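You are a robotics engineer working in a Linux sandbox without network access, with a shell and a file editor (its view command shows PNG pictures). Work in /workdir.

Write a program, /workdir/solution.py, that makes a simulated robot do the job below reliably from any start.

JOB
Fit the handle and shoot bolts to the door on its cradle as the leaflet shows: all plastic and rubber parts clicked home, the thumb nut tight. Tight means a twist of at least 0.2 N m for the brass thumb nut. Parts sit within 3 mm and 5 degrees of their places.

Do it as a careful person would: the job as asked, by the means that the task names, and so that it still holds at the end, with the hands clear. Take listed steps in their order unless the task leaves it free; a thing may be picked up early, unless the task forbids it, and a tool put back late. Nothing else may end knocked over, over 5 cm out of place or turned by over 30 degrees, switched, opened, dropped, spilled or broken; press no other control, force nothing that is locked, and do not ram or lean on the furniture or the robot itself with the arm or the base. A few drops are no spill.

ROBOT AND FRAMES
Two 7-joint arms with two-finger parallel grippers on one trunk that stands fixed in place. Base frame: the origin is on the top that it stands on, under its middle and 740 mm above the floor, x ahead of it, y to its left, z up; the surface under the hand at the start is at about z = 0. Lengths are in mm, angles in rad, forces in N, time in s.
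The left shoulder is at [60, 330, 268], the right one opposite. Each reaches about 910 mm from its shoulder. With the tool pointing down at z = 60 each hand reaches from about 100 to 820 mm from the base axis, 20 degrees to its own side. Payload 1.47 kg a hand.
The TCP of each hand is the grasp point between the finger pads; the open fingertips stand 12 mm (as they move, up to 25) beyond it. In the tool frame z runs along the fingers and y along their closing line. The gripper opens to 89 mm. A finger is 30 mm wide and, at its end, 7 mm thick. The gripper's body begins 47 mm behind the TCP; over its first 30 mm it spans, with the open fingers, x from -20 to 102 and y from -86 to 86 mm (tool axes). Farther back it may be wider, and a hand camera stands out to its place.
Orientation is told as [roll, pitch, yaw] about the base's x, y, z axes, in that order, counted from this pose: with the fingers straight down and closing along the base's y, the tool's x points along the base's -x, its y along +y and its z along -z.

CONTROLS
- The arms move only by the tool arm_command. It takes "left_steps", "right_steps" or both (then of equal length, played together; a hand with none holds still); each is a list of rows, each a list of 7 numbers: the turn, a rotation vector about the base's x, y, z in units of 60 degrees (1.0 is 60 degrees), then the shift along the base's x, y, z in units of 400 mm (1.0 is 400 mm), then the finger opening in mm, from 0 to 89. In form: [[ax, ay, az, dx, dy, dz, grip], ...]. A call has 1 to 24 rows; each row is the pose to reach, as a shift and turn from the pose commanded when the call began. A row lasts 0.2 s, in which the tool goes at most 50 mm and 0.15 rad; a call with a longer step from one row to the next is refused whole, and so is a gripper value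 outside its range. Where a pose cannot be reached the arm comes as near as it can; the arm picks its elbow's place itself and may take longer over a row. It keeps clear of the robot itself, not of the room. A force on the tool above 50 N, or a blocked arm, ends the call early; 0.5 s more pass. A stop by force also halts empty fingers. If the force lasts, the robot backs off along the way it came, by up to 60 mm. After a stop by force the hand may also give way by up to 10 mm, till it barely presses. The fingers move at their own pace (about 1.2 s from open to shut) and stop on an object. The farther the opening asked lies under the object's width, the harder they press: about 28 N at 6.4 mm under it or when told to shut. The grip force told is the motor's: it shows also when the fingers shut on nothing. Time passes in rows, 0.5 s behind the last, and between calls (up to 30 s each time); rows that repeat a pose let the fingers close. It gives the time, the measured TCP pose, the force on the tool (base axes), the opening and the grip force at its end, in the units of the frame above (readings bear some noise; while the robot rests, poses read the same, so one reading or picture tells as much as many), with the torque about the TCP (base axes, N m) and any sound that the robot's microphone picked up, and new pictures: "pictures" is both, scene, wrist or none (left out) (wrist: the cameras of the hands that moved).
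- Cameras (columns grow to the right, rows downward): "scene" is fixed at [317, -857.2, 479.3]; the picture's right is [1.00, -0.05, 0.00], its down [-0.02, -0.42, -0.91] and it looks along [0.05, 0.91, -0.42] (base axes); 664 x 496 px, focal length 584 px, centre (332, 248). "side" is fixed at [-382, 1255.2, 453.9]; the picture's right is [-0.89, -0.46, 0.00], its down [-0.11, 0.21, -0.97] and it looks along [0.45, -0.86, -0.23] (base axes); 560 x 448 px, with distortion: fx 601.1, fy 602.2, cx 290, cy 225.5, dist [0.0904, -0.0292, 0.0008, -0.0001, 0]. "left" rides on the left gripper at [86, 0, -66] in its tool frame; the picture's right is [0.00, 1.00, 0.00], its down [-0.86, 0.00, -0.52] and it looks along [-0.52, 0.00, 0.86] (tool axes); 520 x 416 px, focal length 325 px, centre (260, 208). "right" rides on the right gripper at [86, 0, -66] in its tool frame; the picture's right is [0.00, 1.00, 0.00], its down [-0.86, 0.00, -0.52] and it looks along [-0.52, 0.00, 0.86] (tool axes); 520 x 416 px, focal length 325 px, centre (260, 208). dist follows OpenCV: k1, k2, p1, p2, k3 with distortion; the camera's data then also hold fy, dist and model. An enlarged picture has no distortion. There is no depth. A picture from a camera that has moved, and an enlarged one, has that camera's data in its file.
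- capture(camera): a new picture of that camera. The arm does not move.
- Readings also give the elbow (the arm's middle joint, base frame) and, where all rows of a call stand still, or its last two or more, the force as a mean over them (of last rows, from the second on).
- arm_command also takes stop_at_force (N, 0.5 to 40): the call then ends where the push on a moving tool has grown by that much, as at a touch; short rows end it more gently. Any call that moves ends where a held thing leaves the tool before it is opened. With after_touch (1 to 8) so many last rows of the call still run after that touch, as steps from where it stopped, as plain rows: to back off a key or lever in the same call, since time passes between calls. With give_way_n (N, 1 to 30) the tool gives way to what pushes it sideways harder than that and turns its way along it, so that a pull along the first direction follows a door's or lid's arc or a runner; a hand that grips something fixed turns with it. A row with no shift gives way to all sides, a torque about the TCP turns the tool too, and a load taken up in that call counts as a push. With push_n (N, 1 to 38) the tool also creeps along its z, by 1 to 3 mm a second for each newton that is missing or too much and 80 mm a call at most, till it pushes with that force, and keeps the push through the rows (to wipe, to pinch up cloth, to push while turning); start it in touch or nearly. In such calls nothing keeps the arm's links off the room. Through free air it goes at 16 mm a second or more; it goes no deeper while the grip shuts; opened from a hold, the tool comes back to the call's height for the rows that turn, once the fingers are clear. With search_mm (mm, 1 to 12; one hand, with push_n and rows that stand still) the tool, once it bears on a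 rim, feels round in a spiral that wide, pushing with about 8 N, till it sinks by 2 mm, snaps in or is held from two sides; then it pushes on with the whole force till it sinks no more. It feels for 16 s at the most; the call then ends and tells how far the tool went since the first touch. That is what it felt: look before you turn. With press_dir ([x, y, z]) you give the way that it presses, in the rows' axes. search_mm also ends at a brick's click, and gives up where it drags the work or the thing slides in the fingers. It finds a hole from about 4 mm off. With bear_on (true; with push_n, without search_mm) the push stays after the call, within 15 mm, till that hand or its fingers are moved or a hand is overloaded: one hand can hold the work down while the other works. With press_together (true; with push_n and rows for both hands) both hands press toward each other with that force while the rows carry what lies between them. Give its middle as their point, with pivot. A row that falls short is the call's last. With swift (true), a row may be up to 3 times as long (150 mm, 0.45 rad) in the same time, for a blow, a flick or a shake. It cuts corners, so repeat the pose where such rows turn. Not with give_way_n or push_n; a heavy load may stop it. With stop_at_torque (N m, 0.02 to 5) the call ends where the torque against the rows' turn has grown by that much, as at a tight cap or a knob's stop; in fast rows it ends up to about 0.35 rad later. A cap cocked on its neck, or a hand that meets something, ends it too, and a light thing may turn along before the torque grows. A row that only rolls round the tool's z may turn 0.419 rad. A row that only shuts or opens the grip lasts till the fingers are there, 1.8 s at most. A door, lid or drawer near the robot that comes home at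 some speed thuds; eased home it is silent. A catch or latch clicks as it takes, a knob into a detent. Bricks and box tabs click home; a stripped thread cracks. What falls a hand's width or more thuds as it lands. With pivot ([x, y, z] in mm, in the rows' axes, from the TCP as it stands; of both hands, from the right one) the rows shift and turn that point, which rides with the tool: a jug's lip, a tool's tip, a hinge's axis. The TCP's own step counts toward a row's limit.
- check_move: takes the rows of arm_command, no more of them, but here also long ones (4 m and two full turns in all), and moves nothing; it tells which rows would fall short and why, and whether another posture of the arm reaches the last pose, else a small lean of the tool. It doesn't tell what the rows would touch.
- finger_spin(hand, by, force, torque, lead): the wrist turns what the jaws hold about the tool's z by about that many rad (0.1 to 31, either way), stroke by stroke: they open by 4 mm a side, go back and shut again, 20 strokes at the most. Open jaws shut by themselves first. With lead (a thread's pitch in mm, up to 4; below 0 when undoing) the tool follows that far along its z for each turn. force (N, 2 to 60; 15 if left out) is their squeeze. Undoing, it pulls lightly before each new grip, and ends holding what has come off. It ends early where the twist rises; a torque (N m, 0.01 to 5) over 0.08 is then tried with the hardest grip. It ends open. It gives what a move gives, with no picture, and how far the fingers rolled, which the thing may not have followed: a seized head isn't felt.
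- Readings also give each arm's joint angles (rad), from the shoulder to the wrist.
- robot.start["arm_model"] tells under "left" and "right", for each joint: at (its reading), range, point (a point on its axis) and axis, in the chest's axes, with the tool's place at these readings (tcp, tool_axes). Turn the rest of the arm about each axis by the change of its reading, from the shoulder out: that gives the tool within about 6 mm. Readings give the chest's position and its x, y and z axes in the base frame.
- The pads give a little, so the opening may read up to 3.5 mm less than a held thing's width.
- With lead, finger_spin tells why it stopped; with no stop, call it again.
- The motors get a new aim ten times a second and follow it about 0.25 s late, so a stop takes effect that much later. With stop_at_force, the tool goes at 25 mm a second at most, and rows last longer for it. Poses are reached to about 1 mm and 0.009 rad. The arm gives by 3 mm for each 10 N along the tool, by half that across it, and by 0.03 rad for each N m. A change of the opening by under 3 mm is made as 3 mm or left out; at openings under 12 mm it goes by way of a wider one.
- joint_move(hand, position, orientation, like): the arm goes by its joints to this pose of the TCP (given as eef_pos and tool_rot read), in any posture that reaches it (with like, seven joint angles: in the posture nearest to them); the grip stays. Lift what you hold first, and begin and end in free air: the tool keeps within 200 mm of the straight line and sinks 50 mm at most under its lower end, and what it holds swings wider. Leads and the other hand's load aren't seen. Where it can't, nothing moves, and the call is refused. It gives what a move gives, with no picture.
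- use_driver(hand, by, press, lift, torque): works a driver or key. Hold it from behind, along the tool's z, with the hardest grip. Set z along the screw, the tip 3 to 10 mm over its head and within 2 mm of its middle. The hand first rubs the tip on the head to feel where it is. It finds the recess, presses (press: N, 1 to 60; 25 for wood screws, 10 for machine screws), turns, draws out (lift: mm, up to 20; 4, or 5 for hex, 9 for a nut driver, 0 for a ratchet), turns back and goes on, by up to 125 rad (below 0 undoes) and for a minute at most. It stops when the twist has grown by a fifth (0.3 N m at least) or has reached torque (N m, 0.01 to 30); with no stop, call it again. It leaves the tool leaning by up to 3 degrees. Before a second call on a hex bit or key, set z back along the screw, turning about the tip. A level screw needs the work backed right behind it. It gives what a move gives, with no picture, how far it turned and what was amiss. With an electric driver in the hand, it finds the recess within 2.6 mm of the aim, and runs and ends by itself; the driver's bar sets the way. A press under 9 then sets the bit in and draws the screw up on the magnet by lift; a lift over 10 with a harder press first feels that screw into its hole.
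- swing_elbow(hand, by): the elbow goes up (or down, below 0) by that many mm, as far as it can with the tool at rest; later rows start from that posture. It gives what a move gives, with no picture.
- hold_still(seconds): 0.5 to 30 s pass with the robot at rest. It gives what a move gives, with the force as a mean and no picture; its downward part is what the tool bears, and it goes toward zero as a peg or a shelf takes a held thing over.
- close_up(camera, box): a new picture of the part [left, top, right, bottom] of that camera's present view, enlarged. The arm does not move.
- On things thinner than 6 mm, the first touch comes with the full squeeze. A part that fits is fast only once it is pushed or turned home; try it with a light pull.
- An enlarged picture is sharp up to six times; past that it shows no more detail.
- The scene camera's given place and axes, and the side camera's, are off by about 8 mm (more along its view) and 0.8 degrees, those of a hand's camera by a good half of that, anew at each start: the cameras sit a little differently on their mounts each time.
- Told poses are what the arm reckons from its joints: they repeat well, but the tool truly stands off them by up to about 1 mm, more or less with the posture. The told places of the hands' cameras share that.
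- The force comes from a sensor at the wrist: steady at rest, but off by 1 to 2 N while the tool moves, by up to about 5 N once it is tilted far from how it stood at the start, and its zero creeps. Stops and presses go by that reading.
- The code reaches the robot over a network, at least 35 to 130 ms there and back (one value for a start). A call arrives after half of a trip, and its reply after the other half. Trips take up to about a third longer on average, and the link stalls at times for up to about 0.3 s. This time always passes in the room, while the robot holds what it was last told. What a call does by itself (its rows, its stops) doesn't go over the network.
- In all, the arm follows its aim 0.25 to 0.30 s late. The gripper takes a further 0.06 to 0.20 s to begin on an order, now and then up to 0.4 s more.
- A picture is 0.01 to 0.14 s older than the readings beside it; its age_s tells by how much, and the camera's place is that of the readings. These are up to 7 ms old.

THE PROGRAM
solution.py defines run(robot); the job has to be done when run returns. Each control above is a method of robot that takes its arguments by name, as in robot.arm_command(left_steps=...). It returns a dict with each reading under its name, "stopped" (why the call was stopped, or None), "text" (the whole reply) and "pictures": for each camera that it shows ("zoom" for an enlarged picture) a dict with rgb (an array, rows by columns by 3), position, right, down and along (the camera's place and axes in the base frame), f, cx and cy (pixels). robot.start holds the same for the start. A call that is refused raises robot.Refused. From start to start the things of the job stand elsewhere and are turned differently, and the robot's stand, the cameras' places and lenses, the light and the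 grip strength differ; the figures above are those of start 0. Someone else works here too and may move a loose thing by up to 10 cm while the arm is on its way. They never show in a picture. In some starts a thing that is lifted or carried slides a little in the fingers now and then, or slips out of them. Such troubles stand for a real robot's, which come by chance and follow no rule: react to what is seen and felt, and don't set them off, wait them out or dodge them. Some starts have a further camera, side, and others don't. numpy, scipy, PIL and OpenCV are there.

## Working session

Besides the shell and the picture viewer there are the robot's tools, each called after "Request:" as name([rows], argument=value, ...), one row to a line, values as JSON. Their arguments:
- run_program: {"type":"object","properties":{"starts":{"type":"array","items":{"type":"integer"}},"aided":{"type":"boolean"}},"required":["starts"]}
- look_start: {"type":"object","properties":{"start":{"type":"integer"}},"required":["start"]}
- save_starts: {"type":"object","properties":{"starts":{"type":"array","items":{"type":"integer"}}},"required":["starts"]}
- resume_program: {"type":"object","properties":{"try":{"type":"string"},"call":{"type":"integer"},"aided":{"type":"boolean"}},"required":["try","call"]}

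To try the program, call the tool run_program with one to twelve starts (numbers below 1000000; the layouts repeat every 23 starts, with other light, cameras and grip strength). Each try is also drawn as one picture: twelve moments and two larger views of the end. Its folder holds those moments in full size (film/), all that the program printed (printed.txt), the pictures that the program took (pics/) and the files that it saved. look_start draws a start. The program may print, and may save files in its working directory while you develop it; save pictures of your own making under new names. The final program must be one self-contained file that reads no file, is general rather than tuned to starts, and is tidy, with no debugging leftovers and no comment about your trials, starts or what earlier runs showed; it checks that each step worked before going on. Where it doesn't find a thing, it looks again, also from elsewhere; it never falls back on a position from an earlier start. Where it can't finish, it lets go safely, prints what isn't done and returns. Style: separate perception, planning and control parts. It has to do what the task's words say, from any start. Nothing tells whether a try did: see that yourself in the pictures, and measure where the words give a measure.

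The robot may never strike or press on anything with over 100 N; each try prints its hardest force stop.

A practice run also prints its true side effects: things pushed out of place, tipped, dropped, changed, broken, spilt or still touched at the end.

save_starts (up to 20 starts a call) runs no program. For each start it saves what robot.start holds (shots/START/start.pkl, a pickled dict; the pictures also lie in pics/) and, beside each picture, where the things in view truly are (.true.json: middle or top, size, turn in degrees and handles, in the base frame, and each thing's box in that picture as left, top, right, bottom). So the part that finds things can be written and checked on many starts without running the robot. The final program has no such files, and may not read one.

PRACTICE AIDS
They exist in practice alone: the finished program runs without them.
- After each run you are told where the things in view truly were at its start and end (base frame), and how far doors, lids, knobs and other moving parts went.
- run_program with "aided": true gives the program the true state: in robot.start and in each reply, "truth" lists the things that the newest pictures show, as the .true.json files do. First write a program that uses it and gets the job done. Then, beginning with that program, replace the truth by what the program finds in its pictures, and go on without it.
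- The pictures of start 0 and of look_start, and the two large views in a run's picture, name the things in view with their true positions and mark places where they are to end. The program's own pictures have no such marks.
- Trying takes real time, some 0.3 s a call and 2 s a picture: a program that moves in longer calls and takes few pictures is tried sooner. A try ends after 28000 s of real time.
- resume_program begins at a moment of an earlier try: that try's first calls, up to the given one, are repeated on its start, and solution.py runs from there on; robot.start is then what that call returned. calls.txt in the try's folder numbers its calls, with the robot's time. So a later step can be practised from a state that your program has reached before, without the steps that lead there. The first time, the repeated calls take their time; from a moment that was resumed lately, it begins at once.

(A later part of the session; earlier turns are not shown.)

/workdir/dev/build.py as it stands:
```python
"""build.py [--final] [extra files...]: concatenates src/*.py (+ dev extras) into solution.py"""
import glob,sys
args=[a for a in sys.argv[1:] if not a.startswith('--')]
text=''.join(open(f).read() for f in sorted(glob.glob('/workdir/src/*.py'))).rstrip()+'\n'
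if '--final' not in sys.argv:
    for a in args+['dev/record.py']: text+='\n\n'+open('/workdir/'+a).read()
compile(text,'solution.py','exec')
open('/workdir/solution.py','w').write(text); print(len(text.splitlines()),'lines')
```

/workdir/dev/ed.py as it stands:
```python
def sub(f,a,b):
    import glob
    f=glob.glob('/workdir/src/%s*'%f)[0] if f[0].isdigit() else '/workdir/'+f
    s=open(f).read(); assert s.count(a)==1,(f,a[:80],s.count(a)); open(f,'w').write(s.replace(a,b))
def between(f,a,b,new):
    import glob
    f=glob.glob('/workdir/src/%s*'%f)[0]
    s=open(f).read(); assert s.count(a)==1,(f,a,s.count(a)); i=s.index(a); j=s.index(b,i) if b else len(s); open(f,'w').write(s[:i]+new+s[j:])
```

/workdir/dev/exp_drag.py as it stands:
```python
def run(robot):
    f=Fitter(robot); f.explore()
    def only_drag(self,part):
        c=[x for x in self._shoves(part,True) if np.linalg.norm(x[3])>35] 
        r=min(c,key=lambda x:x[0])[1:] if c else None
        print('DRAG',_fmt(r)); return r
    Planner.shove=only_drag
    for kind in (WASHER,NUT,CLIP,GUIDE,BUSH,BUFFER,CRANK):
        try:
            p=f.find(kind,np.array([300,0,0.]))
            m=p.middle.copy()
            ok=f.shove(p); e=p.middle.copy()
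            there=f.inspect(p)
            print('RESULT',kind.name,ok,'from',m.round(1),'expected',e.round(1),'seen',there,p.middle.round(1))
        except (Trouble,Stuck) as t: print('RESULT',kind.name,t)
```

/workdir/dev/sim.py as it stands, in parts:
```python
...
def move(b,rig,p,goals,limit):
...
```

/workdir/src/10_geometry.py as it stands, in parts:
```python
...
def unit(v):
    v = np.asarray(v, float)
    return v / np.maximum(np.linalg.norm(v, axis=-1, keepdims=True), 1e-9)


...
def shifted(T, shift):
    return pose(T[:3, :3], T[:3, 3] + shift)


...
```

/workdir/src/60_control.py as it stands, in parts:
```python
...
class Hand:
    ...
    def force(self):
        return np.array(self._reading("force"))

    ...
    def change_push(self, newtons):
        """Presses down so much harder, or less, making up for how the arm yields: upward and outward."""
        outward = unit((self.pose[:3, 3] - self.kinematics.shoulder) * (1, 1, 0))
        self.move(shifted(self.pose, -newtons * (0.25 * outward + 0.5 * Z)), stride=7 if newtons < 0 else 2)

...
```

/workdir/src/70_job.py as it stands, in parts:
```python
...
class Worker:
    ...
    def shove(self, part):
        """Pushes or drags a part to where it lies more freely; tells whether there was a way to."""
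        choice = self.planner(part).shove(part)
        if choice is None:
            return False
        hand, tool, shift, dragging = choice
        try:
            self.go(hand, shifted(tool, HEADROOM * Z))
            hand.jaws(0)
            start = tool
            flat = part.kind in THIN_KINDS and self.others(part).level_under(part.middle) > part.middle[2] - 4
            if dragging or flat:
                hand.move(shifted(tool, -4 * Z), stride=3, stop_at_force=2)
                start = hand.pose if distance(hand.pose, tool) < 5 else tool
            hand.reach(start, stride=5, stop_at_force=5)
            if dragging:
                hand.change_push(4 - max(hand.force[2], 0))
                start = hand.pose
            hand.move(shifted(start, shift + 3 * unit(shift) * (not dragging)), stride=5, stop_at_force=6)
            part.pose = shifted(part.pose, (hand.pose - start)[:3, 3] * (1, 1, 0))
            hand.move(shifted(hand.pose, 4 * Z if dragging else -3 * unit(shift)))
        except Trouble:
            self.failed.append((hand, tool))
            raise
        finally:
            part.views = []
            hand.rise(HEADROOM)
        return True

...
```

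```bash
cd /workdir && for s in 0 4; do echo start $s; awk '/^DRAG \(/{p=1} /^RESULT/{p=0} p' runs/035_start$s/out.txt | grep  "^DRAG\|^#.* \(L\|R\|left\|right\)\|saf\|stop_at" | cut -c1-200 | sed "s/'stops so far.*//" ; done | grep -v "joint_move\|close_up" | head -80
```

```text
start 0
DRAG (left [458.3 -242.2 41.0 y105.0 t167.4] [38.6, 10.4, 0.0] True)
#60 t116.0 arm_c {'stop_at_force': 2} l 458.1,-241.9,39.9 0.0,-0.22,-1.309 F0.0,-0.5,0.4 g0.0/23 STOP 20 (left hand): F 
#62 t119.4 arm_c {'stop_at_force': 6} l 496.0,-230.9,39.9 0.0,-0.22,-1.309 F-0.8,0.6,3.5 g0.0/22  
DRAG (right [220.4 -326.8 43.5 y38.8 t148.2] [-34.6, -20.0, 0.0] True)
#79 t160.1 arm_c {'stop_at_force': 2} r 220.9,-327.1,41.2 -0.466,-0.316,-2.463 F0.6,0.1,1.7 g0.0/17 STOP 20 (right hand): F 
#81 t163.3 arm_c {'stop_at_force': 6} r 186.5,-347.1,41.3 -0.466,-0.314,-2.464 F1.4,0.8,3.4 g0.0/18  
DRAG (right [457.8 -161.9 38.9 y45.0 t180.0] [28.3, 28.3, 0.0] True)
#89 t182.8 arm_c {'stop_at_force': 2} r 457.8,-162.3,38.0 -0.004,0.003,-2.358 F0.6,0.0,1.1 g0.0/17 STOP 20 (right hand): F 
#91 t184.9 arm_c {'stop_at_force': 6} r 463.1,-155.8,37.7 -0.006,0.003,-2.356 F-0.4,0.5,3.6 g0.0/22 STOP 4 (right hand): F 
DRAG (left [227.5 411.7 46.5 y109.6 t156.5] [-10.4, 38.6, 0.0] True)
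#109 t218.2 arm_c {'stop_at_force': 2} l 227.5,411.7,43.3 -0.234,-0.339,-1.23 F0.1,0.4,0.4 g0.0/23 STOP 20 (left hand): F 
#111 t222.3 arm_c {'stop_at_force': 6} l 216.3,450.2,42.8 -0.237,-0.344,-1.229 F0.4,-1.2,3.7 g0.0/22 STOP 9 (left hand): F 
start 4
DRAG (right [285.5 -515.7 53.0 y-45.0 t167.4] [28.3, 28.3, 0.0] True)
#73 t133.5 arm_c {'stop_at_force': 2} r 285.3,-516.4,52.4 -0.002,-0.225,2.356 F-0.7,0.1,3.0 g0.0/23 STOP 20 (right hand): F 
#75 t136.6 arm_c {'stop_at_force': 6} r 314.4,-487.0,52.2 -0.002,-0.225,2.356 F-0.4,-0.5,2.8 g0.0/22  
DRAG (right [483.5 -600.4 37.8 y105.0 t180.0] [10.4, -38.6, 0.0] True)
#85 t160.1 arm_c {'stop_at_force': 2} r 484.4,-600.7,36.0 0.0,-0.005,-1.311 F0.0,-0.1,0.8 g0.0/22 STOP 20 (right hand): F 
#87 t162.0 arm_c {'stop_at_force': 6} r 484.1,-601.5,36.1 0.0,-0.007,-1.311 F0.2,-1.3,2.4 g0.0/22 STOP 2 (right hand): F 
DRAG (right [17.7 -496.2 40.8 y-15.0 t154.8] [86.9, -23.3, 0.0] True)
#96 t180.9 arm_c {'stop_at_force': 2} r 17.3,-496.4,38.2 -0.438,0.0,2.881 F-0.8,-0.2,1.0 g0.0/23 STOP 20 (right hand): F 
#98 t182.7 arm_c {'stop_at_force': 6} r 17.4,-496.8,38.1 -0.439,0.002,2.882 F0.5,-0.6,3.7 g0.0/23 STOP 2 (right hand): F 
DRAG (right [362.1 -587.7 41.8 y-45.0 t180.0] [28.3, 28.3, 0.0] True)
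#112 t211.5 arm_c {'stop_at_force': 2} r 362.5,-588.2,40.5 -0.004,0.0,2.356 F-0.3,-0.3,0.9 g0.0/23 STOP 20 (right hand): F 
#114 t213.4 arm_c {'stop_at_force': 6} r 363.0,-584.5,40.1 -0.002,-0.002,2.354 F-0.2,-0.3,1.1 g0.0/22 STOP 3 (right hand): F 
DRAG (right [125.1 -220.6 45.9 y-0.0 t156.5] [0.0, 40.0, 0.0] True)
#124 t236.2 arm_c {'stop_at_force': 2} r 124.9,-220.6,42.2 0.349,-0.222,-3.136 F0.3,-0.2,0.8 g0.0/22 STOP 20 (right hand): F 
#126 t239.3 arm_c {'stop_at_force': 6} r 124.8,-180.6,41.8 0.351,-0.222,-3.136 F0.6,-2.4,4.6 g0.0/23  
```

```bash
cd /workdir && cat > dev/e41.py <<'EOF'
from ed import *
sub('70','''            if dragging:
                hand.change_push(4 - max(hand.force[2], 0))
                start = hand.pose
            hand.move(shifted(start, shift + 3 * unit(shift) * (not dragging)), stride=5, stop_at_force=6)
''','''            if dragging:
                hand.change_push(3 - max(hand.force[2], 0))
                start = hand.pose
                hand.move(shifted(start, shift), stride=3, stop_at_force=14)
            else:
                hand.move(shifted(start, shift + 3 * unit(shift)), stride=5, stop_at_force=6)
''')
EOF
cd dev && PYTHONPATH=. python e41.py && cd .. && python dev/build.py dev/trace.py dev/exp_drag.py
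```

```text
2744 lines
```

Request:
run_program(starts=[0,4])

```text
start 0: the program ran to its end; ended at 207 s after 109 calls; force stops 0; side effects: none; picture: runs/036_start0/film.png
truly, at the start (base frame, mm): door handle middle [325.0, 511.0, 43.0], turned 21.0 degrees; loft door panel middle [448.0, 110.0, 13.0], turned -90.0 degrees; bolt crank middle [226.0, 416.0, 8.0], turned -103.0 degrees; shoot bolt middle [394.0, 435.0, 19.0], turned 0.0 degrees; shoot bolt middle [394.0, 389.0, 19.0], turned 0.0 degrees; spindle washer middle [394.0, -122.0, 23.0], turned -90.0 degrees; spindle bush middle [458.0, -162.0, 7.0], turned 166.0 degrees; push-on clip middle [297.0, -106.0, 20.0], turned 164.0 degrees; door buffer middle [116.0, 16.0, 8.0], turned 140.0 degrees; push-on clip middle [294.0, -357.0, 6.0], turned -27.0 degrees; door buffer middle [616.0, -235.0, 8.0], turned 57.0 degrees; bolt guide middle [224.0, -319.0, 7.0], turned -156.0 degrees; bolt guide middle [81.0, -98.0, 7.0], turned -98.0 degrees; bolt guide middle [424.0, -320.0, 7.0], turned -133.0 degrees; bolt guide middle [382.0, -269.0, 7.0], turned -118.0 degrees; brass thumb nut middle [457.0, -234.0, 7.0], turned 94.0 degrees
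truly, at the end (base frame, mm): door handle middle [325.0, 511.0, 43.0], turned 21.0 degrees; loft door panel middle [448.0, 110.0, 13.0], turned -90.0 degrees; bolt crank middle [226.0, 416.0, 8.0], turned -103.0 degrees; shoot bolt middle [394.0, 435.0, 19.0], turned 0.0 degrees; shoot bolt middle [394.0, 389.0, 19.0], turned 0.0 degrees; spindle washer middle [394.0, -122.0, 23.0], turned -90.0 degrees; spindle bush middle [486.0, -133.0, 7.0], turned 166.0 degrees; push-on clip middle [297.0, -106.0, 20.0], turned 164.0 degrees; door buffer middle [116.0, 16.0, 8.0], turned 140.0 degrees; push-on clip middle [294.0, -357.0, 6.0], turned -27.0 degrees; door buffer middle [616.0, -235.0, 8.0], turned 57.0 degrees; bolt guide middle [224.0, -319.0, 7.0], turned -156.0 degrees; bolt guide middle [81.0, -98.0, 7.0], turned -98.0 degrees; bolt guide middle [424.0, -320.0, 7.0], turned -133.0 degrees; bolt guide middle [353.0, -297.0, 7.0], turned -100.0 degrees; brass thumb nut middle [495.0, -234.0, 7.0], turned 94.0 degrees

END calls 109 sim 206.8 real 197 cpu 58

start 4: the program ran to its end; ended at 257 s after 148 calls; force stops 0; side effects: none; picture: runs/036_start4/film.png
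truly, at the start (base frame, mm): door handle middle [465.0, -91.0, 43.0], turned -101.0 degrees; loft door panel middle [446.0, -357.0, 13.0], turned -88.0 degrees; bolt crank middle [132.0, -224.0, 8.0], turned -165.0 degrees; shoot bolt middle [310.0, -28.0, 19.0], turned 6.0 degrees; shoot bolt middle [315.0, -73.0, 19.0], turned 6.0 degrees; spindle washer middle [410.0, -636.0, 23.0], turned -90.0 degrees; spindle bush middle [525.0, -764.0, 7.0], turned -118.0 degrees; push-on clip middle [162.0, -697.0, 6.0], turned 87.0 degrees; door buffer middle [100.0, -764.0, 8.0], turned 108.0 degrees; push-on clip middle [484.0, -601.0, 6.0], turned -141.0 degrees; door buffer middle [357.0, -589.0, 8.0], turned -173.0 degrees; bolt guide middle [334.0, -826.0, 7.0], turned -52.0 degrees; bolt guide middle [414.0, -596.0, 7.0], turned 65.0 degrees; bolt guide middle [79.0, -598.0, 7.0], turned -136.0 degrees; bolt guide middle [20.0, -491.0, 7.0], turned -101.0 degrees; brass thumb nut middle [291.0, -521.0, 19.0], turned 145.0 degrees
truly, at the end (base frame, mm): door handle middle [465.0, -91.0, 43.0], turned -101.0 degrees; loft door panel middle [446.0, -357.0, 13.0], turned -88.0 degrees; bolt crank middle [132.0, -188.0, 8.0], turned -166.0 degrees; shoot bolt middle [310.0, -28.0, 19.0], turned 6.0 degrees; shoot bolt middle [315.0, -73.0, 19.0], turned 6.0 degrees; spindle washer middle [410.0, -636.0, 23.0], turned -90.0 degrees; spindle bush middle [525.0, -764.0, 7.0], turned -118.0 degrees; push-on clip middle [162.0, -697.0, 6.0], turned 87.0 degrees; door buffer middle [100.0, -764.0, 8.0], turned 108.0 degrees; push-on clip middle [492.0, -629.0, 6.0], turned -141.0 degrees; door buffer middle [356.0, -583.0, 8.0], turned 91.0 degrees; bolt guide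 middle [334.0, -826.0, 7.0], turned -52.0 degrees; bolt guide middle [414.0, -596.0, 7.0], turned 65.0 degrees; bolt guide middle [79.0, -598.0, 7.0], turned -136.0 degrees; bolt guide middle [20.0, -491.0, 7.0], turned -101.0 degrees; brass thumb nut middle [291.0, -521.0, 19.0], turned 145.0 degrees

END calls 148 sim 256.6 real 255 cpu 75
```

```bash
cd /workdir && for s in 0 4; do grep -h "RESULT" runs/036_start$s/out.txt;  awk '/^DRAG \(/{p=1} /^RESULT/{p=0} p' runs/036_start$s/out.txt | grep  "stop_at_force': 14" | cut -c1-200 ; done
```

```text
RESULT washer False from [ 393.4 -122.5   22.1] expected [ 393.4 -122.5   22.1] seen True [ 393.1 -122.9   22.1]
RESULT thumb nut True from [ 456.2 -235.7    6.3] expected [ 495.2 -234.9    6.3] seen True [ 496.6 -234.5    6.3]
RESULT clip False from [ 294.  -358.     5.8] expected [ 294.  -358.     5.8] seen True [ 293.6 -357.8    5.8]
RESULT bolt guide True from [ 382.  -270.1    7. ] expected [ 353.3 -297.9    7. ] seen True [ 352.8 -298.3    7. ]
RESULT bush True from [ 457.9 -163.4    6.4] expected [ 485.1 -135.2    6.4] seen True [ 486.2 -134.3    6.4]
RESULT buffer False from [ 615.8 -234.9    7.8] expected [ 615.8 -234.9    7.8] seen True [ 615.9 -235.5    7.8]
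RESULT crank False from [225.7 415.7   8.3] expected [225.7 415.7   8.3] seen True [225.8 415.9   8.3]
#62 t116.1 arm_c {'stop_at_force': 14} l 496.3,-241.4,39.9 0.002,0.218,1.572 F-2.1,0.1,3.1 g0.0/22  
#78 t145.9 arm_c {'stop_at_force': 14} l 353.4,-299.7,38.4 0.0,0.0,0.78 F1.1,0.4,3.2 g0.0/22  
#88 t172.1 arm_c {'stop_at_force': 14} l 484.7,-134.6,37.1 0.0,0.005,-2.358 F-0.9,-0.6,2.8 g0.0/22  
RESULT washer False from [ 410.4 -635.5   22.1] expected [ 410.4 -635.5   22.1] seen True [ 410.5 -635.3   22.1]
RESULT thumb nut False from [ 290.8 -520.9   18.2] expected [ 290.8 -520.9   18.2] seen True [ 290.7 -520.9   18.2]
RESULT clip True from [ 483.7 -600.8    5.8] expected [ 494.1 -639.7    5.8] seen True [ 492.1 -628.1    5.8]
RESULT bolt guide False from [ 334.5 -825.9    7. ] expected [ 334.5 -825.9    7. ] seen True [ 334.5 -825.7    7. ]
RESULT bush False from [ 526.  -762.7    6.4] expected [ 526.  -762.7    6.4] seen True [ 526.  -762.8    6.4]
RESULT buffer True from [ 357.5 -588.1    7.8] expected [ 385.1 -559.1    7.8] seen False [ 385.1 -559.1    7.8]
RESULT crank True from [ 131.9 -223.1    8.3] expected [ 131.5 -183.6    8.3] seen True [ 130.9 -187.2    8.3]
#105 t175.2 arm_c {'stop_at_force': 14} r 493.0,-639.1,36.0 0.0,-0.004,-1.313 F-0.7,0.5,3.0 g0.0/22  
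#126 t217.3 arm_c {'stop_at_force': 14} r 390.8,-559.1,38.7 -0.003,0.004,2.358 F-0.3,-0.4,0.1 g0.0/23  
#144 t252.2 arm_c {'stop_at_force': 14} r 125.1,-181.3,41.4 0.351,-0.22,-3.136 F0.1,-0.9,0.4 g0.0/22  
```

```bash
cd /workdir && python dev/build.py dev/trace.py && cat dev/sum.sh
```

```text
2727 lines
#!/bin/bash
# sum.sh RUN starts: troubles only
r=$1; shift
for s in "$@"; do echo "== $s snaps $(grep -c "'snap'" /workdir/runs/$(printf %03d $r)_start$s/out.txt) searches $(grep -c search_mm /workdir/runs/$(printf %03d $r)_start$s/out.txt)"; python /workdir/dev/v.py $r $s 0 9999 0 | grep -v "< journey\|heard': 'snap'}\|done:\|< calibrate\|mount\|< try_twist\|finge\b\|search_mm\|joint_move REFUSED\|< placement\|== recover\|All steps\|left the tool *$" | cut -c1-150 | uniq -f1 -c | sed 's/^ *1 //'; done
```

Request:
run_program(starts=[29,26,28,30,31,33])

```text
start 29: the program ran to its end; ended at 1358 s after 753 calls; force stops 0; side effects: none; picture: runs/037_start29/film.png
truly, at the start (base frame, mm): door handle middle [486.0, 272.0, 43.0], turned 116.0 degrees; loft door panel middle [449.0, 23.0, 13.0], turned -89.0 degrees; bolt crank middle [124.0, 235.0, 8.0], turned 40.0 degrees; shoot bolt middle [315.0, 317.0, 19.0], turned -4.0 degrees; shoot bolt middle [311.0, 271.0, 19.0], turned -4.0 degrees; spindle washer middle [393.0, -234.0, 23.0], turned -91.0 degrees; spindle bush middle [176.0, 51.0, 7.0], turned -125.0 degrees; push-on clip middle [237.0, 50.0, 18.0], turned -94.0 degrees; door buffer middle [491.0, -195.0, 8.0], turned -67.0 degrees; push-on clip middle [582.0, -336.0, 6.0], turned 1.0 degrees; door buffer middle [117.0, -173.0, 8.0], turned 110.0 degrees; bolt guide middle [363.0, -456.0, 7.0], turned 118.0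 degrees; bolt guide middle [514.0, -341.0, 7.0], turned 56.0 degrees; bolt guide middle [175.0, -91.0, 10.0], turned 163.0 degrees; bolt guide middle [224.0, -452.0, 7.0], turned -160.0 degrees; brass thumb nut middle [279.0, -233.0, 21.0], turned 134.0 degrees
truly, at the end (base frame, mm): door handle middle [260.0, -7.0, 55.0], turned -90.0 degrees; loft door panel middle [279.0, 25.0, 65.0], turned -90.0 degrees; bolt crank middle [260.0, 25.0, 74.0], turned 90.0 degrees; shoot bolt middle [280.0, -69.0, 72.0], turned -90.0 degrees; shoot bolt middle [240.0, 120.0, 72.0], turned 90.0 degrees; spindle washer middle [260.0, 25.0, 83.0], turned -94.0 degrees; spindle bush middle [260.0, 25.0, 59.0], turned -109.0 degrees; push-on clip middle [240.0, 25.0, 80.0], turned -90.0 degrees; door buffer middle [321.0, 175.0, 69.0], turned -148.0 degrees; push-on clip middle [280.0, 25.0, 80.0], turned 43.0 degrees; door buffer middle [321.0, -125.0, 69.0], turned 16.0 degrees; bolt guide middle [240.0, 165.0, 73.0], turned -90.0 degrees; bolt guide middle [280.0, -115.0, 73.0], turned -90.0 degrees; bolt guide middle [280.0, -45.0, 73.0], turned -90.0 degrees; bolt guide middle [240.0, 95.0, 73.0], turned -89.0 degrees; brass thumb nut middle [260.0, 25.0, 91.0], turned 176.0 degrees

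END calls 753 sim 1358.2 real 1529 cpu 189

start 26: the program ran to its end; ended at 1186 s after 723 calls; force stops 0; side effects: none; picture: runs/037_start26/film.png
truly, at the start (base frame, mm): door handle middle [541.0, 484.0, 43.0], turned -56.0 degrees; loft door panel middle [445.0, 77.0, 13.0], turned -92.0 degrees; bolt crank middle [557.0, 379.0, 8.0], turned 17.0 degrees; shoot bolt middle [253.0, 424.0, 19.0], turned -8.0 degrees; shoot bolt middle [246.0, 378.0, 19.0], turned -8.0 degrees; spindle washer middle [432.0, -169.0, 23.0], turned -90.0 degrees; spindle bush middle [275.0, -384.0, 7.0], turned 129.0 degrees; push-on clip middle [289.0, -271.0, 20.0], turned -27.0 degrees; door buffer middle [411.0, -363.0, 8.0], turned 159.0 degrees; push-on clip middle [175.0, -301.0, 6.0], turned -57.0 degrees; door buffer middle [257.0, -334.0, 8.0], turned 80.0 degrees; bolt guide middle [557.0, -189.0, 7.0], turned 117.0 degrees; bolt guide middle [131.0, 121.0, 7.0], turned -99.0 degrees; bolt guide middle [112.0, -7.0, 7.0], turned -156.0 degrees; bolt guide middle [573.0, -238.0, 7.0], turned 92.0 degrees; brass thumb nut middle [140.0, -107.0, 7.0], turned 164.0 degrees
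truly, at the end (base frame, mm): door handle middle [260.0, 44.0, 55.0], turned -90.0 degrees; loft door panel middle [279.0, 76.0, 65.0], turned -90.0 degrees; bolt crank middle [260.0, 76.0, 74.0], turned -92.0 degrees; shoot bolt middle [240.0, 170.0, 72.0], turned 90.0 degrees; shoot bolt middle [280.0, -19.0, 72.0], turned -90.0 degrees; spindle washer middle [260.0, 76.0, 83.0], turned -152.0 degrees; spindle bush middle [260.0, 76.0, 60.0], turned 124.0 degrees; push-on clip middle [280.0, 75.0, 80.0], turned 43.0 degrees; door buffer middle [321.0, -74.0, 69.0], turned 13.0 degrees; push-on clip middle [240.0, 76.0, 80.0], turned -86.0 degrees; door buffer middle [320.0, 226.0, 69.0], turned -154.0 degrees; bolt guide middle [239.0, 215.0, 73.0], turned 90.0 degrees; bolt guide middle [240.0, 145.0, 73.0], turned 90.0 degrees; bolt guide middle [280.0, -64.0, 73.0], turned -90.0 degrees; bolt guide middle [280.0, 6.0, 73.0], turned 90.0 degrees; brass thumb nut middle [260.0, 75.0, 91.0], turned 152.0 degrees

END calls 723 sim 1186.0 real 1405 cpu 141

start 28: the program ran to its end; ended at 1263 s after 731 calls; force stops 0; side effects: none; picture: runs/037_start28/film.png
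truly, at the start (base frame, mm): door handle middle [468.0, -45.0, 43.0], turned 94.0 degrees; loft door panel middle [454.0, -348.0, 13.0], turned -92.0 degrees; bolt crank middle [68.0, -101.0, 8.0], turned 112.0 degrees; shoot bolt middle [267.0, -66.0, 19.0], turned -1.0 degrees; shoot bolt middle [266.0, -112.0, 19.0], turned -1.0 degrees; spindle washer middle [410.0, -636.0, 23.0], turned -90.0 degrees; spindle bush middle [135.0, -667.0, 7.0], turned -103.0 degrees; push-on clip middle [430.0, -807.0, 6.0], turned 95.0 degrees; door buffer middle [166.0, -535.0, 8.0], turned 46.0 degrees; push-on clip middle [451.0, -566.0, 6.0], turned -116.0 degrees; door buffer middle [531.0, -685.0, 8.0], turned 160.0 degrees; bolt guide middle [59.0, -490.0, 7.0], turned -139.0 degrees; bolt guide middle [48.0, -600.0, 7.0], turned -142.0 degrees; bolt guide middle [120.0, -468.0, 7.0], turned -7.0 degrees; bolt guide middle [35.0, -691.0, 7.0], turned -4.0 degrees; brass thumb nut middle [315.0, -475.0, 19.0], turned -119.0 degrees
truly, at the end (base frame, mm): door handle middle [260.0, -406.0, 55.0], turned -90.0 degrees; loft door panel middle [279.0, -375.0, 65.0], turned -90.0 degrees; bolt crank middle [260.0, -375.0, 74.0], turned 89.0 degrees; shoot bolt middle [241.0, -280.0, 72.0], turned 90.0 degrees; shoot bolt middle [280.0, -469.0, 72.0], turned -90.0 degrees; spindle washer middle [260.0, -375.0, 83.0], turned -121.0 degrees; spindle bush middle [260.0, -375.0, 59.0], turned -75.0 degrees; push-on clip middle [240.0, -374.0, 80.0], turned 129.0 degrees; door buffer middle [321.0, -525.0, 69.0], turned 86.0 degrees; push-on clip middle [280.0, -375.0, 80.0], turned 177.0 degrees; door buffer middle [321.0, -225.0, 69.0], turned -9.0 degrees; bolt guide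 middle [240.0, -235.0, 73.0], turned -90.0 degrees; bolt guide middle [280.0, -445.0, 73.0], turned 89.0 degrees; bolt guide middle [280.0, -515.0, 73.0], turned 90.0 degrees; bolt guide middle [240.0, -305.0, 73.0], turned -90.0 degrees; brass thumb nut middle [260.0, -375.0, 91.0], turned -108.0 degrees

END calls 731 sim 1263.3 real 1452 cpu 134

start 30: the program ran to its end; ended at 1334 s after 717 calls; force stops 0; side effects: none; picture: runs/037_start30/film.png
truly, at the start (base frame, mm): door handle middle [503.0, 552.0, 43.0], turned 94.0 degrees; loft door panel middle [444.0, 142.0, 13.0], turned -89.0 degrees; bolt crank middle [608.0, 405.0, 8.0], turned -130.0 degrees; shoot bolt middle [333.0, 446.0, 19.0], turned 17.0 degrees; shoot bolt middle [347.0, 402.0, 19.0], turned 17.0 degrees; spindle washer middle [410.0, -136.0, 23.0], turned -90.0 degrees; spindle bush middle [266.0, -297.0, 7.0], turned 130.0 degrees; push-on clip middle [195.0, -297.0, 6.0], turned -156.0 degrees; door buffer middle [243.0, -362.0, 8.0], turned -139.0 degrees; push-on clip middle [478.0, -141.0, 6.0], turned 36.0 degrees; door buffer middle [244.0, -88.0, 12.0], turned 90.0 degrees; bolt guide middle [521.0, -193.0, 7.0], turned 112.0 degrees; bolt guide middle [411.0, -318.0, 7.0], turned -63.0 degrees; bolt guide middle [357.0, -119.0, 17.0], turned -13.0 degrees; bolt guide middle [100.0, -213.0, 7.0], turned -169.0 degrees; brass thumb nut middle [309.0, -246.0, 21.0], turned -122.0 degrees
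truly, at the end (base frame, mm): door handle middle [260.0, 93.0, 55.0], turned -90.0 degrees; loft door panel middle [279.0, 125.0, 65.0], turned -90.0 degrees; bolt crank middle [260.0, 125.0, 74.0], turned -88.0 degrees; shoot bolt middle [241.0, 218.0, 72.0], turned 90.0 degrees; shoot bolt middle [280.0, 31.0, 72.0], turned -90.0 degrees; spindle washer middle [260.0, 124.0, 83.0], turned -47.0 degrees; spindle bush middle [260.0, 125.0, 59.0], turned 60.0 degrees; push-on clip middle [280.0, 125.0, 80.0], turned 171.0 degrees; door buffer middle [321.0, -25.0, 69.0], turned -13.0 degrees; push-on clip middle [240.0, 124.0, 80.0], turned 64.0 degrees; door buffer middle [321.0, 275.0, 69.0], turned 15.0 degrees; bolt guide middle [240.0, 265.0, 73.0], turned -89.0 degrees; bolt guide middle [280.0, -15.0, 73.0], turned -90.0 degrees; bolt guide middle [280.0, 55.0, 73.0], turned -89.0 degrees; bolt guide middle [240.0, 195.0, 73.0], turned -90.0 degrees; brass thumb nut middle [260.0, 125.0, 91.0], turned -63.0 degrees

END calls 717 sim 1333.8 real 1528 cpu 170

start 31: the program ran to its end; ended at 1661 s after 1051 calls; force stops 0; side effects: none; picture: runs/037_start31/film.png
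truly, at the start (base frame, mm): door handle middle [640.0, -65.0, 43.0], turned 100.0 degrees; loft door panel middle [453.0, -408.0, 13.0], turned -87.0 degrees; bolt crank middle [428.0, -25.0, 8.0], turned 10.0 degrees; shoot bolt middle [188.0, -77.0, 19.0], turned -3.0 degrees; shoot bolt middle [186.0, -123.0, 19.0], turned -3.0 degrees; spindle washer middle [410.0, -636.0, 23.0], turned -90.0 degrees; spindle bush middle [65.0, -691.0, 7.0], turned -51.0 degrees; push-on clip middle [232.0, -345.0, 18.0], turned -66.0 degrees; door buffer middle [123.0, -454.0, 8.0], turned 8.0 degrees; push-on clip middle [253.0, -407.0, 18.0], turned -56.0 degrees; door buffer middle [162.0, -586.0, 8.0], turned -92.0 degrees; bolt guide middle [430.0, -820.0, 7.0], turned -83.0 degrees; bolt guide middle [69.0, -749.0, 7.0], turned -72.0 degrees; bolt guide middle [155.0, -852.0, 7.0], turned 2.0 degrees; bolt guide middle [520.0, -704.0, 7.0], turned 152.0 degrees; brass thumb nut middle [380.0, -706.0, 21.0], turned -141.0 degrees
truly, at the end (base frame, mm): door handle middle [260.0, -406.0, 55.0], turned -90.0 degrees; loft door panel middle [279.0, -374.0, 65.0], turned -90.0 degrees; bolt crank middle [260.0, -374.0, 74.0], turned -90.0 degrees; shoot bolt middle [240.0, -279.0, 72.0], turned 90.0 degrees; shoot bolt middle [280.0, -469.0, 72.0], turned -90.0 degrees; spindle washer middle [260.0, -375.0, 83.0], turned 0.0 degrees; spindle bush middle [260.0, -374.0, 59.0], turned 25.0 degrees; door buffer middle [321.0, -524.0, 69.0], turned 72.0 degrees; push-on clip middle [280.0, -375.0, 80.0], turned 145.0 degrees; door buffer middle [321.0, -224.0, 69.0], turned 123.0 degrees; bolt guide middle [240.0, -234.0, 73.0], turned 89.0 degrees; bolt guide middle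 [280.0, -444.0, 73.0], turned -91.0 degrees; bolt guide middle [280.0, -514.0, 73.0], turned -90.0 degrees; bolt guide middle [240.0, -304.0, 73.0], turned -90.0 degrees; brass thumb nut middle [260.0, -375.0, 91.0], turned -54.0 degrees; board of door fittings middle [320.0, -686.0, 14.0], turned -91.0 degrees

END calls 1051 sim 1661.3 real 1810 cpu 233

start 33: the program ran to its end; ended at 262 s after 167 calls; force stops 0; side effects: none; picture: runs/037_start33/film.png
truly, at the start (base frame, mm): door handle middle [522.0, 44.0, 43.0], turned 85.0 degrees; loft door panel middle [455.0, -334.0, 13.0], turned -89.0 degrees; bolt crank middle [86.0, -60.0, 8.0], turned 0.0 degrees; shoot bolt middle [325.0, -28.0, 19.0], turned 1.0 degrees; shoot bolt middle [326.0, -74.0, 19.0], turned 1.0 degrees; spindle washer middle [410.0, -636.0, 23.0], turned -90.0 degrees; spindle bush middle [303.0, -877.0, 7.0], turned -67.0 degrees; push-on clip middle [170.0, -545.0, 6.0], turned 90.0 degrees; door buffer middle [491.0, -739.0, 8.0], turned 30.0 degrees; push-on clip middle [464.0, -558.0, 6.0], turned 161.0 degrees; door buffer middle [63.0, -727.0, 8.0], turned 142.0 degrees; bolt guide middle [589.0, -652.0, 7.0], turned -156.0 degrees; bolt guide middle [246.0, -587.0, 10.0], turned 82.0 degrees; bolt guide middle [129.0, -811.0, 7.0], turned 143.0 degrees; bolt guide middle [72.0, -490.0, 7.0], turned -134.0 degrees; brass thumb nut middle [92.0, -665.0, 7.0], turned 151.0 degrees
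truly, at the end (base frame, mm): door handle middle [260.0, -406.0, 55.0], turned -90.0 degrees; loft door panel middle [333.0, -364.0, 75.0], turned -90.0 degrees; bolt crank middle [86.0, -60.0, 8.0], turned 0.0 degrees; shoot bolt middle [325.0, -28.0, 19.0], turned 1.0 degrees; shoot bolt middle [326.0, -74.0, 19.0], turned 1.0 degrees; spindle washer middle [410.0, -636.0, 23.0], turned -90.0 degrees; spindle bush middle [303.0, -877.0, 7.0], turned -67.0 degrees; push-on clip middle [170.0, -545.0, 6.0], turned 90.0 degrees; door buffer middle [491.0, -739.0, 8.0], turned 30.0 degrees; push-on clip middle [464.0, -558.0, 6.0], turned 161.0 degrees; door buffer middle [63.0, -727.0, 8.0], turned 142.0 degrees; bolt guide middle [589.0, -652.0, 7.0], turned -156.0 degrees; bolt guide middle [246.0, -587.0, 10.0], turned 82.0 degrees; bolt guide middle [129.0, -811.0, 7.0], turned 143.0 degrees; bolt guide middle [72.0, -490.0, 7.0], turned -134.0 degrees; brass thumb nut middle [92.0, -665.0, 7.0], turned 151.0 degrees

END calls 167 sim 262.3 real 327 cpu 62
```

```bash
cd /workdir; bash dev/sum.sh 37 29 26 28 30 31 33
```

```text
== 29 snaps 9 searches 0
#73 t124.6 arm_c {saf: 3} l 105.7,128.3,30.8 -0.002,0.321,-0.263 F0.0,-0.5,0.7 g13.7/28 STOP 2 (left hand): F {'head pan, tilt': [-0.185, 1.087]}
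#92 t160.6 arm_c {saf: 3} l 260.5,25.9,91.7 -0.01,0.0,-0.002 F0.0,-0.2,-1.6 g8.0/28 STOP 4 (left hand): F {'head pan, tilt': [-0.185, 1.087]}
#124 t214.5 arm_c {saf: 8} l 275.7,204.6,83.4 0.012,-0.019,3.136 F0.2,-2.7,-2.4 g2.1/25 r 275.8,-153.0,87.8 -0.002,0.014,-0.005 F2.8,3.2,-2.8 g2.1/25 
#125 t215.8 arm_c {saf: 8} l 275.2,204.8,82.5 0.004,-0.009,3.135 F0.4,-1.9,-2.4 g2.1/25 r 275.4,-153.1,84.9 0.002,0.003,-0.005 F0.4,1.4,-2.7 g2.1/25 S
#149 t249.6 arm_c {saf: 3} r 252.3,24.2,83.6 0.002,-0.005,-2.885 F0.1,-0.1,1.1 g26.0/28 STOP 11 (right hand): F {'head pan, tilt': [-0.185, 1.087]}
280 == make_room crank@[124.7 235.6 -0.0 y130.1 t0.1] (B[260.1 26.5 66.0 y-0.1 t0.0])
286 == make_room crank@[125.0 235.8 -0.0 y130.2 t0.3] (B[260.1 26.5 66.0 y-0.1 t0.0])
286   < shove (left [128.9 272.6 30.7 y-100.4 t138.3] [-0.0, -40.0, 0.0] False) 5.7s
300 the left hand did not get there: row 3 (row 3: the arm would meet the robot's body; short by 12.0 mm and 0.0 rad)
304 == make_room crank@[124.9 235.7 -0.0 y130.1 t0.4] (B[260.1 26.5 66.0 y-0.1 t0.0])
304   < shove (left [165.6 247.0 34.2 y-75.0 t133.8] [-38.6, -10.4, 0.0] False) 5.7s
329 == make_room crank@[113.9 229.7 0.4 y133.4 t0.6] (B[260.1 26.5 66.0 y-0.1 t0.0])
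329   < shove (left [136.2 251.9 30.4 y-128.8 t148.2] [-20.0, -34.6, 0.0] False) 5.6s
#213 t375.6 arm_c {saf: 3} l 269.5,25.9,100.9 -0.002,0.428,-0.004 F0.6,-1.0,0.8 g18.1/28 STOP 9 (left hand): F {'head pan, tilt': [-0.185, 1.087]}
#224 t390.6 arm_c  l 280.4,274.4,135.8 -0.004,0.007,-0.079 F0.3,-0.2,-0.1 g0.0/21 STOP 2 (left hand): the held thing left the tool {'head pan, tilt': 
398 the fingers don't hold the shoot bolt as they should
#290 t506.6 arm_c {saf: 3} r 280.8,-33.0,100.5 0.002,0.175,-1.58 F0.2,-0.1,-0.7 g12.0/28 STOP 3 (right hand): F {'head pan, tilt': [-0.185, 1.087]}
#312 t540.5 arm_c {saf: 3} r 234.9,27.7,104.8 0.0,0.173,-0.263 F-0.3,-0.2,1.5 g13.7/28 STOP 3 (right hand): F {'head pan, tilt': [-0.185, 1.087]}
569 the fingers did not shut on the clip as they should
573   < inspect False 3.1s
#356 t599.5 arm_c {saf: 3} r 290.9,28.2,103.3 0.0,0.0,-2.88 F-0.3,-0.6,1.3 g13.7/27 STOP 4 (right hand): F {'head pan, tilt': [-0.185, 1.087]}
#364 t610.7 arm_c {'push_n': 25, 'give_way_n': 2} r 285.6,27.0,109.1 -0.007,-0.011,-2.88 F-1.0,-3.0,25.0 g0.0/22  {'head pan, tilt': [-0.185, 1.087], 
#382 t643.9 arm_c {saf: 3} r 448.0,-58.8,29.7 0.003,0.323,-1.569 F0.5,-0.3,0.5 g38.0/28 STOP 2 (right hand): F {'head pan, tilt': [-0.185, 1.087]}
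#400 t670.4 arm_c {saf: 3} r 280.1,-132.8,92.6 -0.002,-0.438,1.576 F0.8,-0.2,0.2 g38.0/28 STOP 4 (right hand): F {'head pan, tilt': [-0.185, 1.087]}
#416 t692.0 arm_c {saf: 3} r 239.9,95.7,107.6 -0.004,0.0,3.135 F-0.1,-0.4,0.2 g14.1/28 STOP 4 (right hand): F {'head pan, tilt': [-0.185, 1.087]}
#443 t731.3 arm_c {saf: 3} r 279.9,-136.0,90.7 0.005,-0.607,1.567 F0.4,-0.5,-0.5 g38.0/28 STOP 4 (right hand): F {'head pan, tilt': [-0.185, 1.087]}
#458 t750.5 arm_c {saf: 3} r 240.1,166.0,106.7 0.007,0.003,3.141 F0.2,-1.3,0.6 g14.1/28 STOP 4 (right hand): F {'head pan, tilt': [-0.185, 1.087]}
#488 t803.7 arm_c {saf: 3} r 446.6,-54.5,28.3 0.003,0.002,-1.354 F-0.1,-0.7,0.7 g38.0/27 STOP 2 (right hand): F {'head pan, tilt': [-0.185, 1.087]}
#504 t831.0 arm_c {saf: 3} r 447.1,-83.0,28.8 -0.003,-0.611,1.575 F0.6,-0.4,0.2 g38.0/28 STOP 2 (right hand): F {'head pan, tilt': [-0.185, 1.087]}
843 the guide is not where it was seen
#535 t880.7 arm_c {saf: 3} l 279.4,-61.8,96.0 0.005,-0.431,1.564 F0.2,-0.9,1.1 g38.0/28 STOP 3 (left hand): F {'head pan, tilt': [-0.185, 1.087]}
#588 t964.9 arm_c {saf: 3} l 279.2,-130.6,100.2 0.002,-0.436,1.57 F0.1,-0.2,1.4 g38.0/28 STOP 4 (left hand): F {'head pan, tilt': [-0.185, 1.087]}
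#591 t968.8 arm_c {saf: 3} l 279.9,-132.8,94.5 0.002,-0.437,1.571 F0.1,-0.5,0.9 g38.0/28 STOP 2 (left hand): F {'head pan, tilt': [-0.185, 1.087]}
#615 t1003.8 arm_c {saf: 3} l 260.7,25.5,104.5 0.002,0.002,-3.142 F-0.5,0.4,0.1 g22.0/28 STOP 5 (left hand): F {'head pan, tilt': [-0.185, 1.087]}
#633 t1024.7 arm_c {saf: 3} l 259.8,25.4,118.3 0.0,-0.006,3.14 F-0.8,0.1,0.1 g23.9/28 STOP 4 (left hand): F {'head pan, tilt': [-0.185, 1.087]}
1192 the thumb nut resists 0.28 N m, -0.2 mm above its seat
#704 t1278.4 arm_c {saf: 3} r 323.3,-124.6,98.9 0.004,-0.178,3.137 F-0.4,-0.6,0.2 g15.6/28 STOP 3 (right hand): F {'head pan, tilt': [-0.185, 1.087]}
#737 t1333.0 arm_c {saf: 3} r 303.4,171.3,92.3 0.002,-0.432,0.257 F-0.9,-2.5,-0.2 g15.6/28 STOP 4 (right hand): F {'head pan, tilt': [-0.185, 1.087]}
== 26 snaps 9 searches 6
198 the fingers did not shut on the bush as they should
202   < inspect False 3.9s
224   < inspect False 1.9s
237   < inspect False 2.2s
371   < lower False 0.0s
#348 t510.4 arm_c {'push_n': 25, 'give_way_n': 2} r 281.1,75.4,109.6 -0.012,-0.002,2.354 F-1.6,-2.9,24.5 g0.0/22  {'heard': 'snap, pop'}
516   < press False 0.1s
1054 the thumb nut resists 0.26 N m, 0.1 mm above its seat
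== 28 snaps 9 searches 2
166 the fingers don't hold the handle as they should
#449 t698.4 arm_c  r 431.3,-289.1,132.7 -0.854,0.084,-3.124 F-0.2,-0.6,-1.3 g0.4/2 STOP 12 (right hand): the held thing left the tool {'heard': 'thud'
702 the right arm was stopped: stopped in row 12 (right hand): the held thing left the tool; the commanded pose is now the measured one
707   < inspect False 5.3s
1096 the thumb nut resists 0.27 N m, 0.1 mm above its seat
1181   < inspect False 1.8s
== 30 snaps 9 searches 4
378 the fingers did not shut on the shoot bolt as they should
657 the left arm was stopped: stopped (left hand): the held thing left the tool; the commanded pose is now the measured one
663 == make_room guide@[275.5 -91.2 12.8 y-10.6 t179.8] (B[237.1 265.5 70.2 y0.1 t0.0] B[277.4 55.5 70.2 y0.1 t0.0] B[277.5 
663   < shove (left [275.5 -91.2 46.0 y90.0 t180.0] [20.0, 0.0, 0.0] True) 2.2s
805 == make_room guide@[290.1 -93.6 12.8 y-8.2 t179.6] (B[277.5 -14.5 70.2 y0.1 t0.0])
805   < shove (left [290.1 -93.6 46.0 y90.0 t180.0] [90.0, 0.0, 0.0] True) 4.2s
835 == make_room guide@[376.6 -94.5 12.8 y176.0 t179.8] (B[277.5 -14.5 70.2 y0.1 t0.0])
835   < shove (left [343.7 -103.6 37.7 y-160.4 t156.5] [58.0, 15.5, 0.0] False) 2.6s
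1162 the thumb nut resists 0.27 N m, -0.1 mm above its seat
== 31 snaps 9 searches 2
265   < inspect False 1.6s
277   < inspect False 1.7s
287   < inspect False 2.0s
297   < inspect False 1.9s
452 the shoot bolt is not where it was seen
468   < inspect False 4.8s
532 the shoot bolt is not where it was seen
582 the fingers met something on their way to the clip
586   < inspect False 3.3s
600 the fingers met something on their way to the clip
610 the clip is not where it was seen
      2 624 the fingers met something on their way to the clip
640 == make_room clip@[174.0 -40.0 0.0 y-0.0 t0.3] (B[239.5 -375.1 74.0 y-0.3 t0.0] B[279.5 -375.2 74.0 y-0.3 t0.0])
640   < shove (right [157.1 -35.3 29.2 y90.0 t167.4] [20.0, 0.0, 0.0] False) 5.6s
672 the fingers met something on their way to the clip
677 == make_room clip@[288.7 -108.8 15.3 y73.4 t88.1] (B[239.5 -375.1 74.0 y-0.3 t0.0] B[279.5 -375.2 74.0 y-0.3 t0.0])
677   < shove None 1.4s
677   < shove False 1.4s
677 no way was found to take the clip
      5 694 the fingers met something on their way to the clip
824 == make_room clip@[288.4 -109.4 15.3 y73.7 t88.6] (B[279.5 -375.2 74.0 y-0.3 t0.0])
824   < shove None 1.3s
824   < shove False 1.3s
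824 no way was found to take the clip
      2 861 the fingers met something on their way to the clip
1227   < inspect False 1.0s
1443 the thumb nut resists 0.29 N m, -0.5 mm above its seat
1571 the fingers did not shut on the buffer as they should
1578   < inspect False 6.1s
== 33 snaps 0 searches 0
168   < lower False 0.0s
237 the door met something on its way
257 the door is lost from sight
262 NOT DONE: lay the door on the cradle; click the bush home; put the crank on the spindle; put the shoot bolts on their pins; click the clips home; 
```

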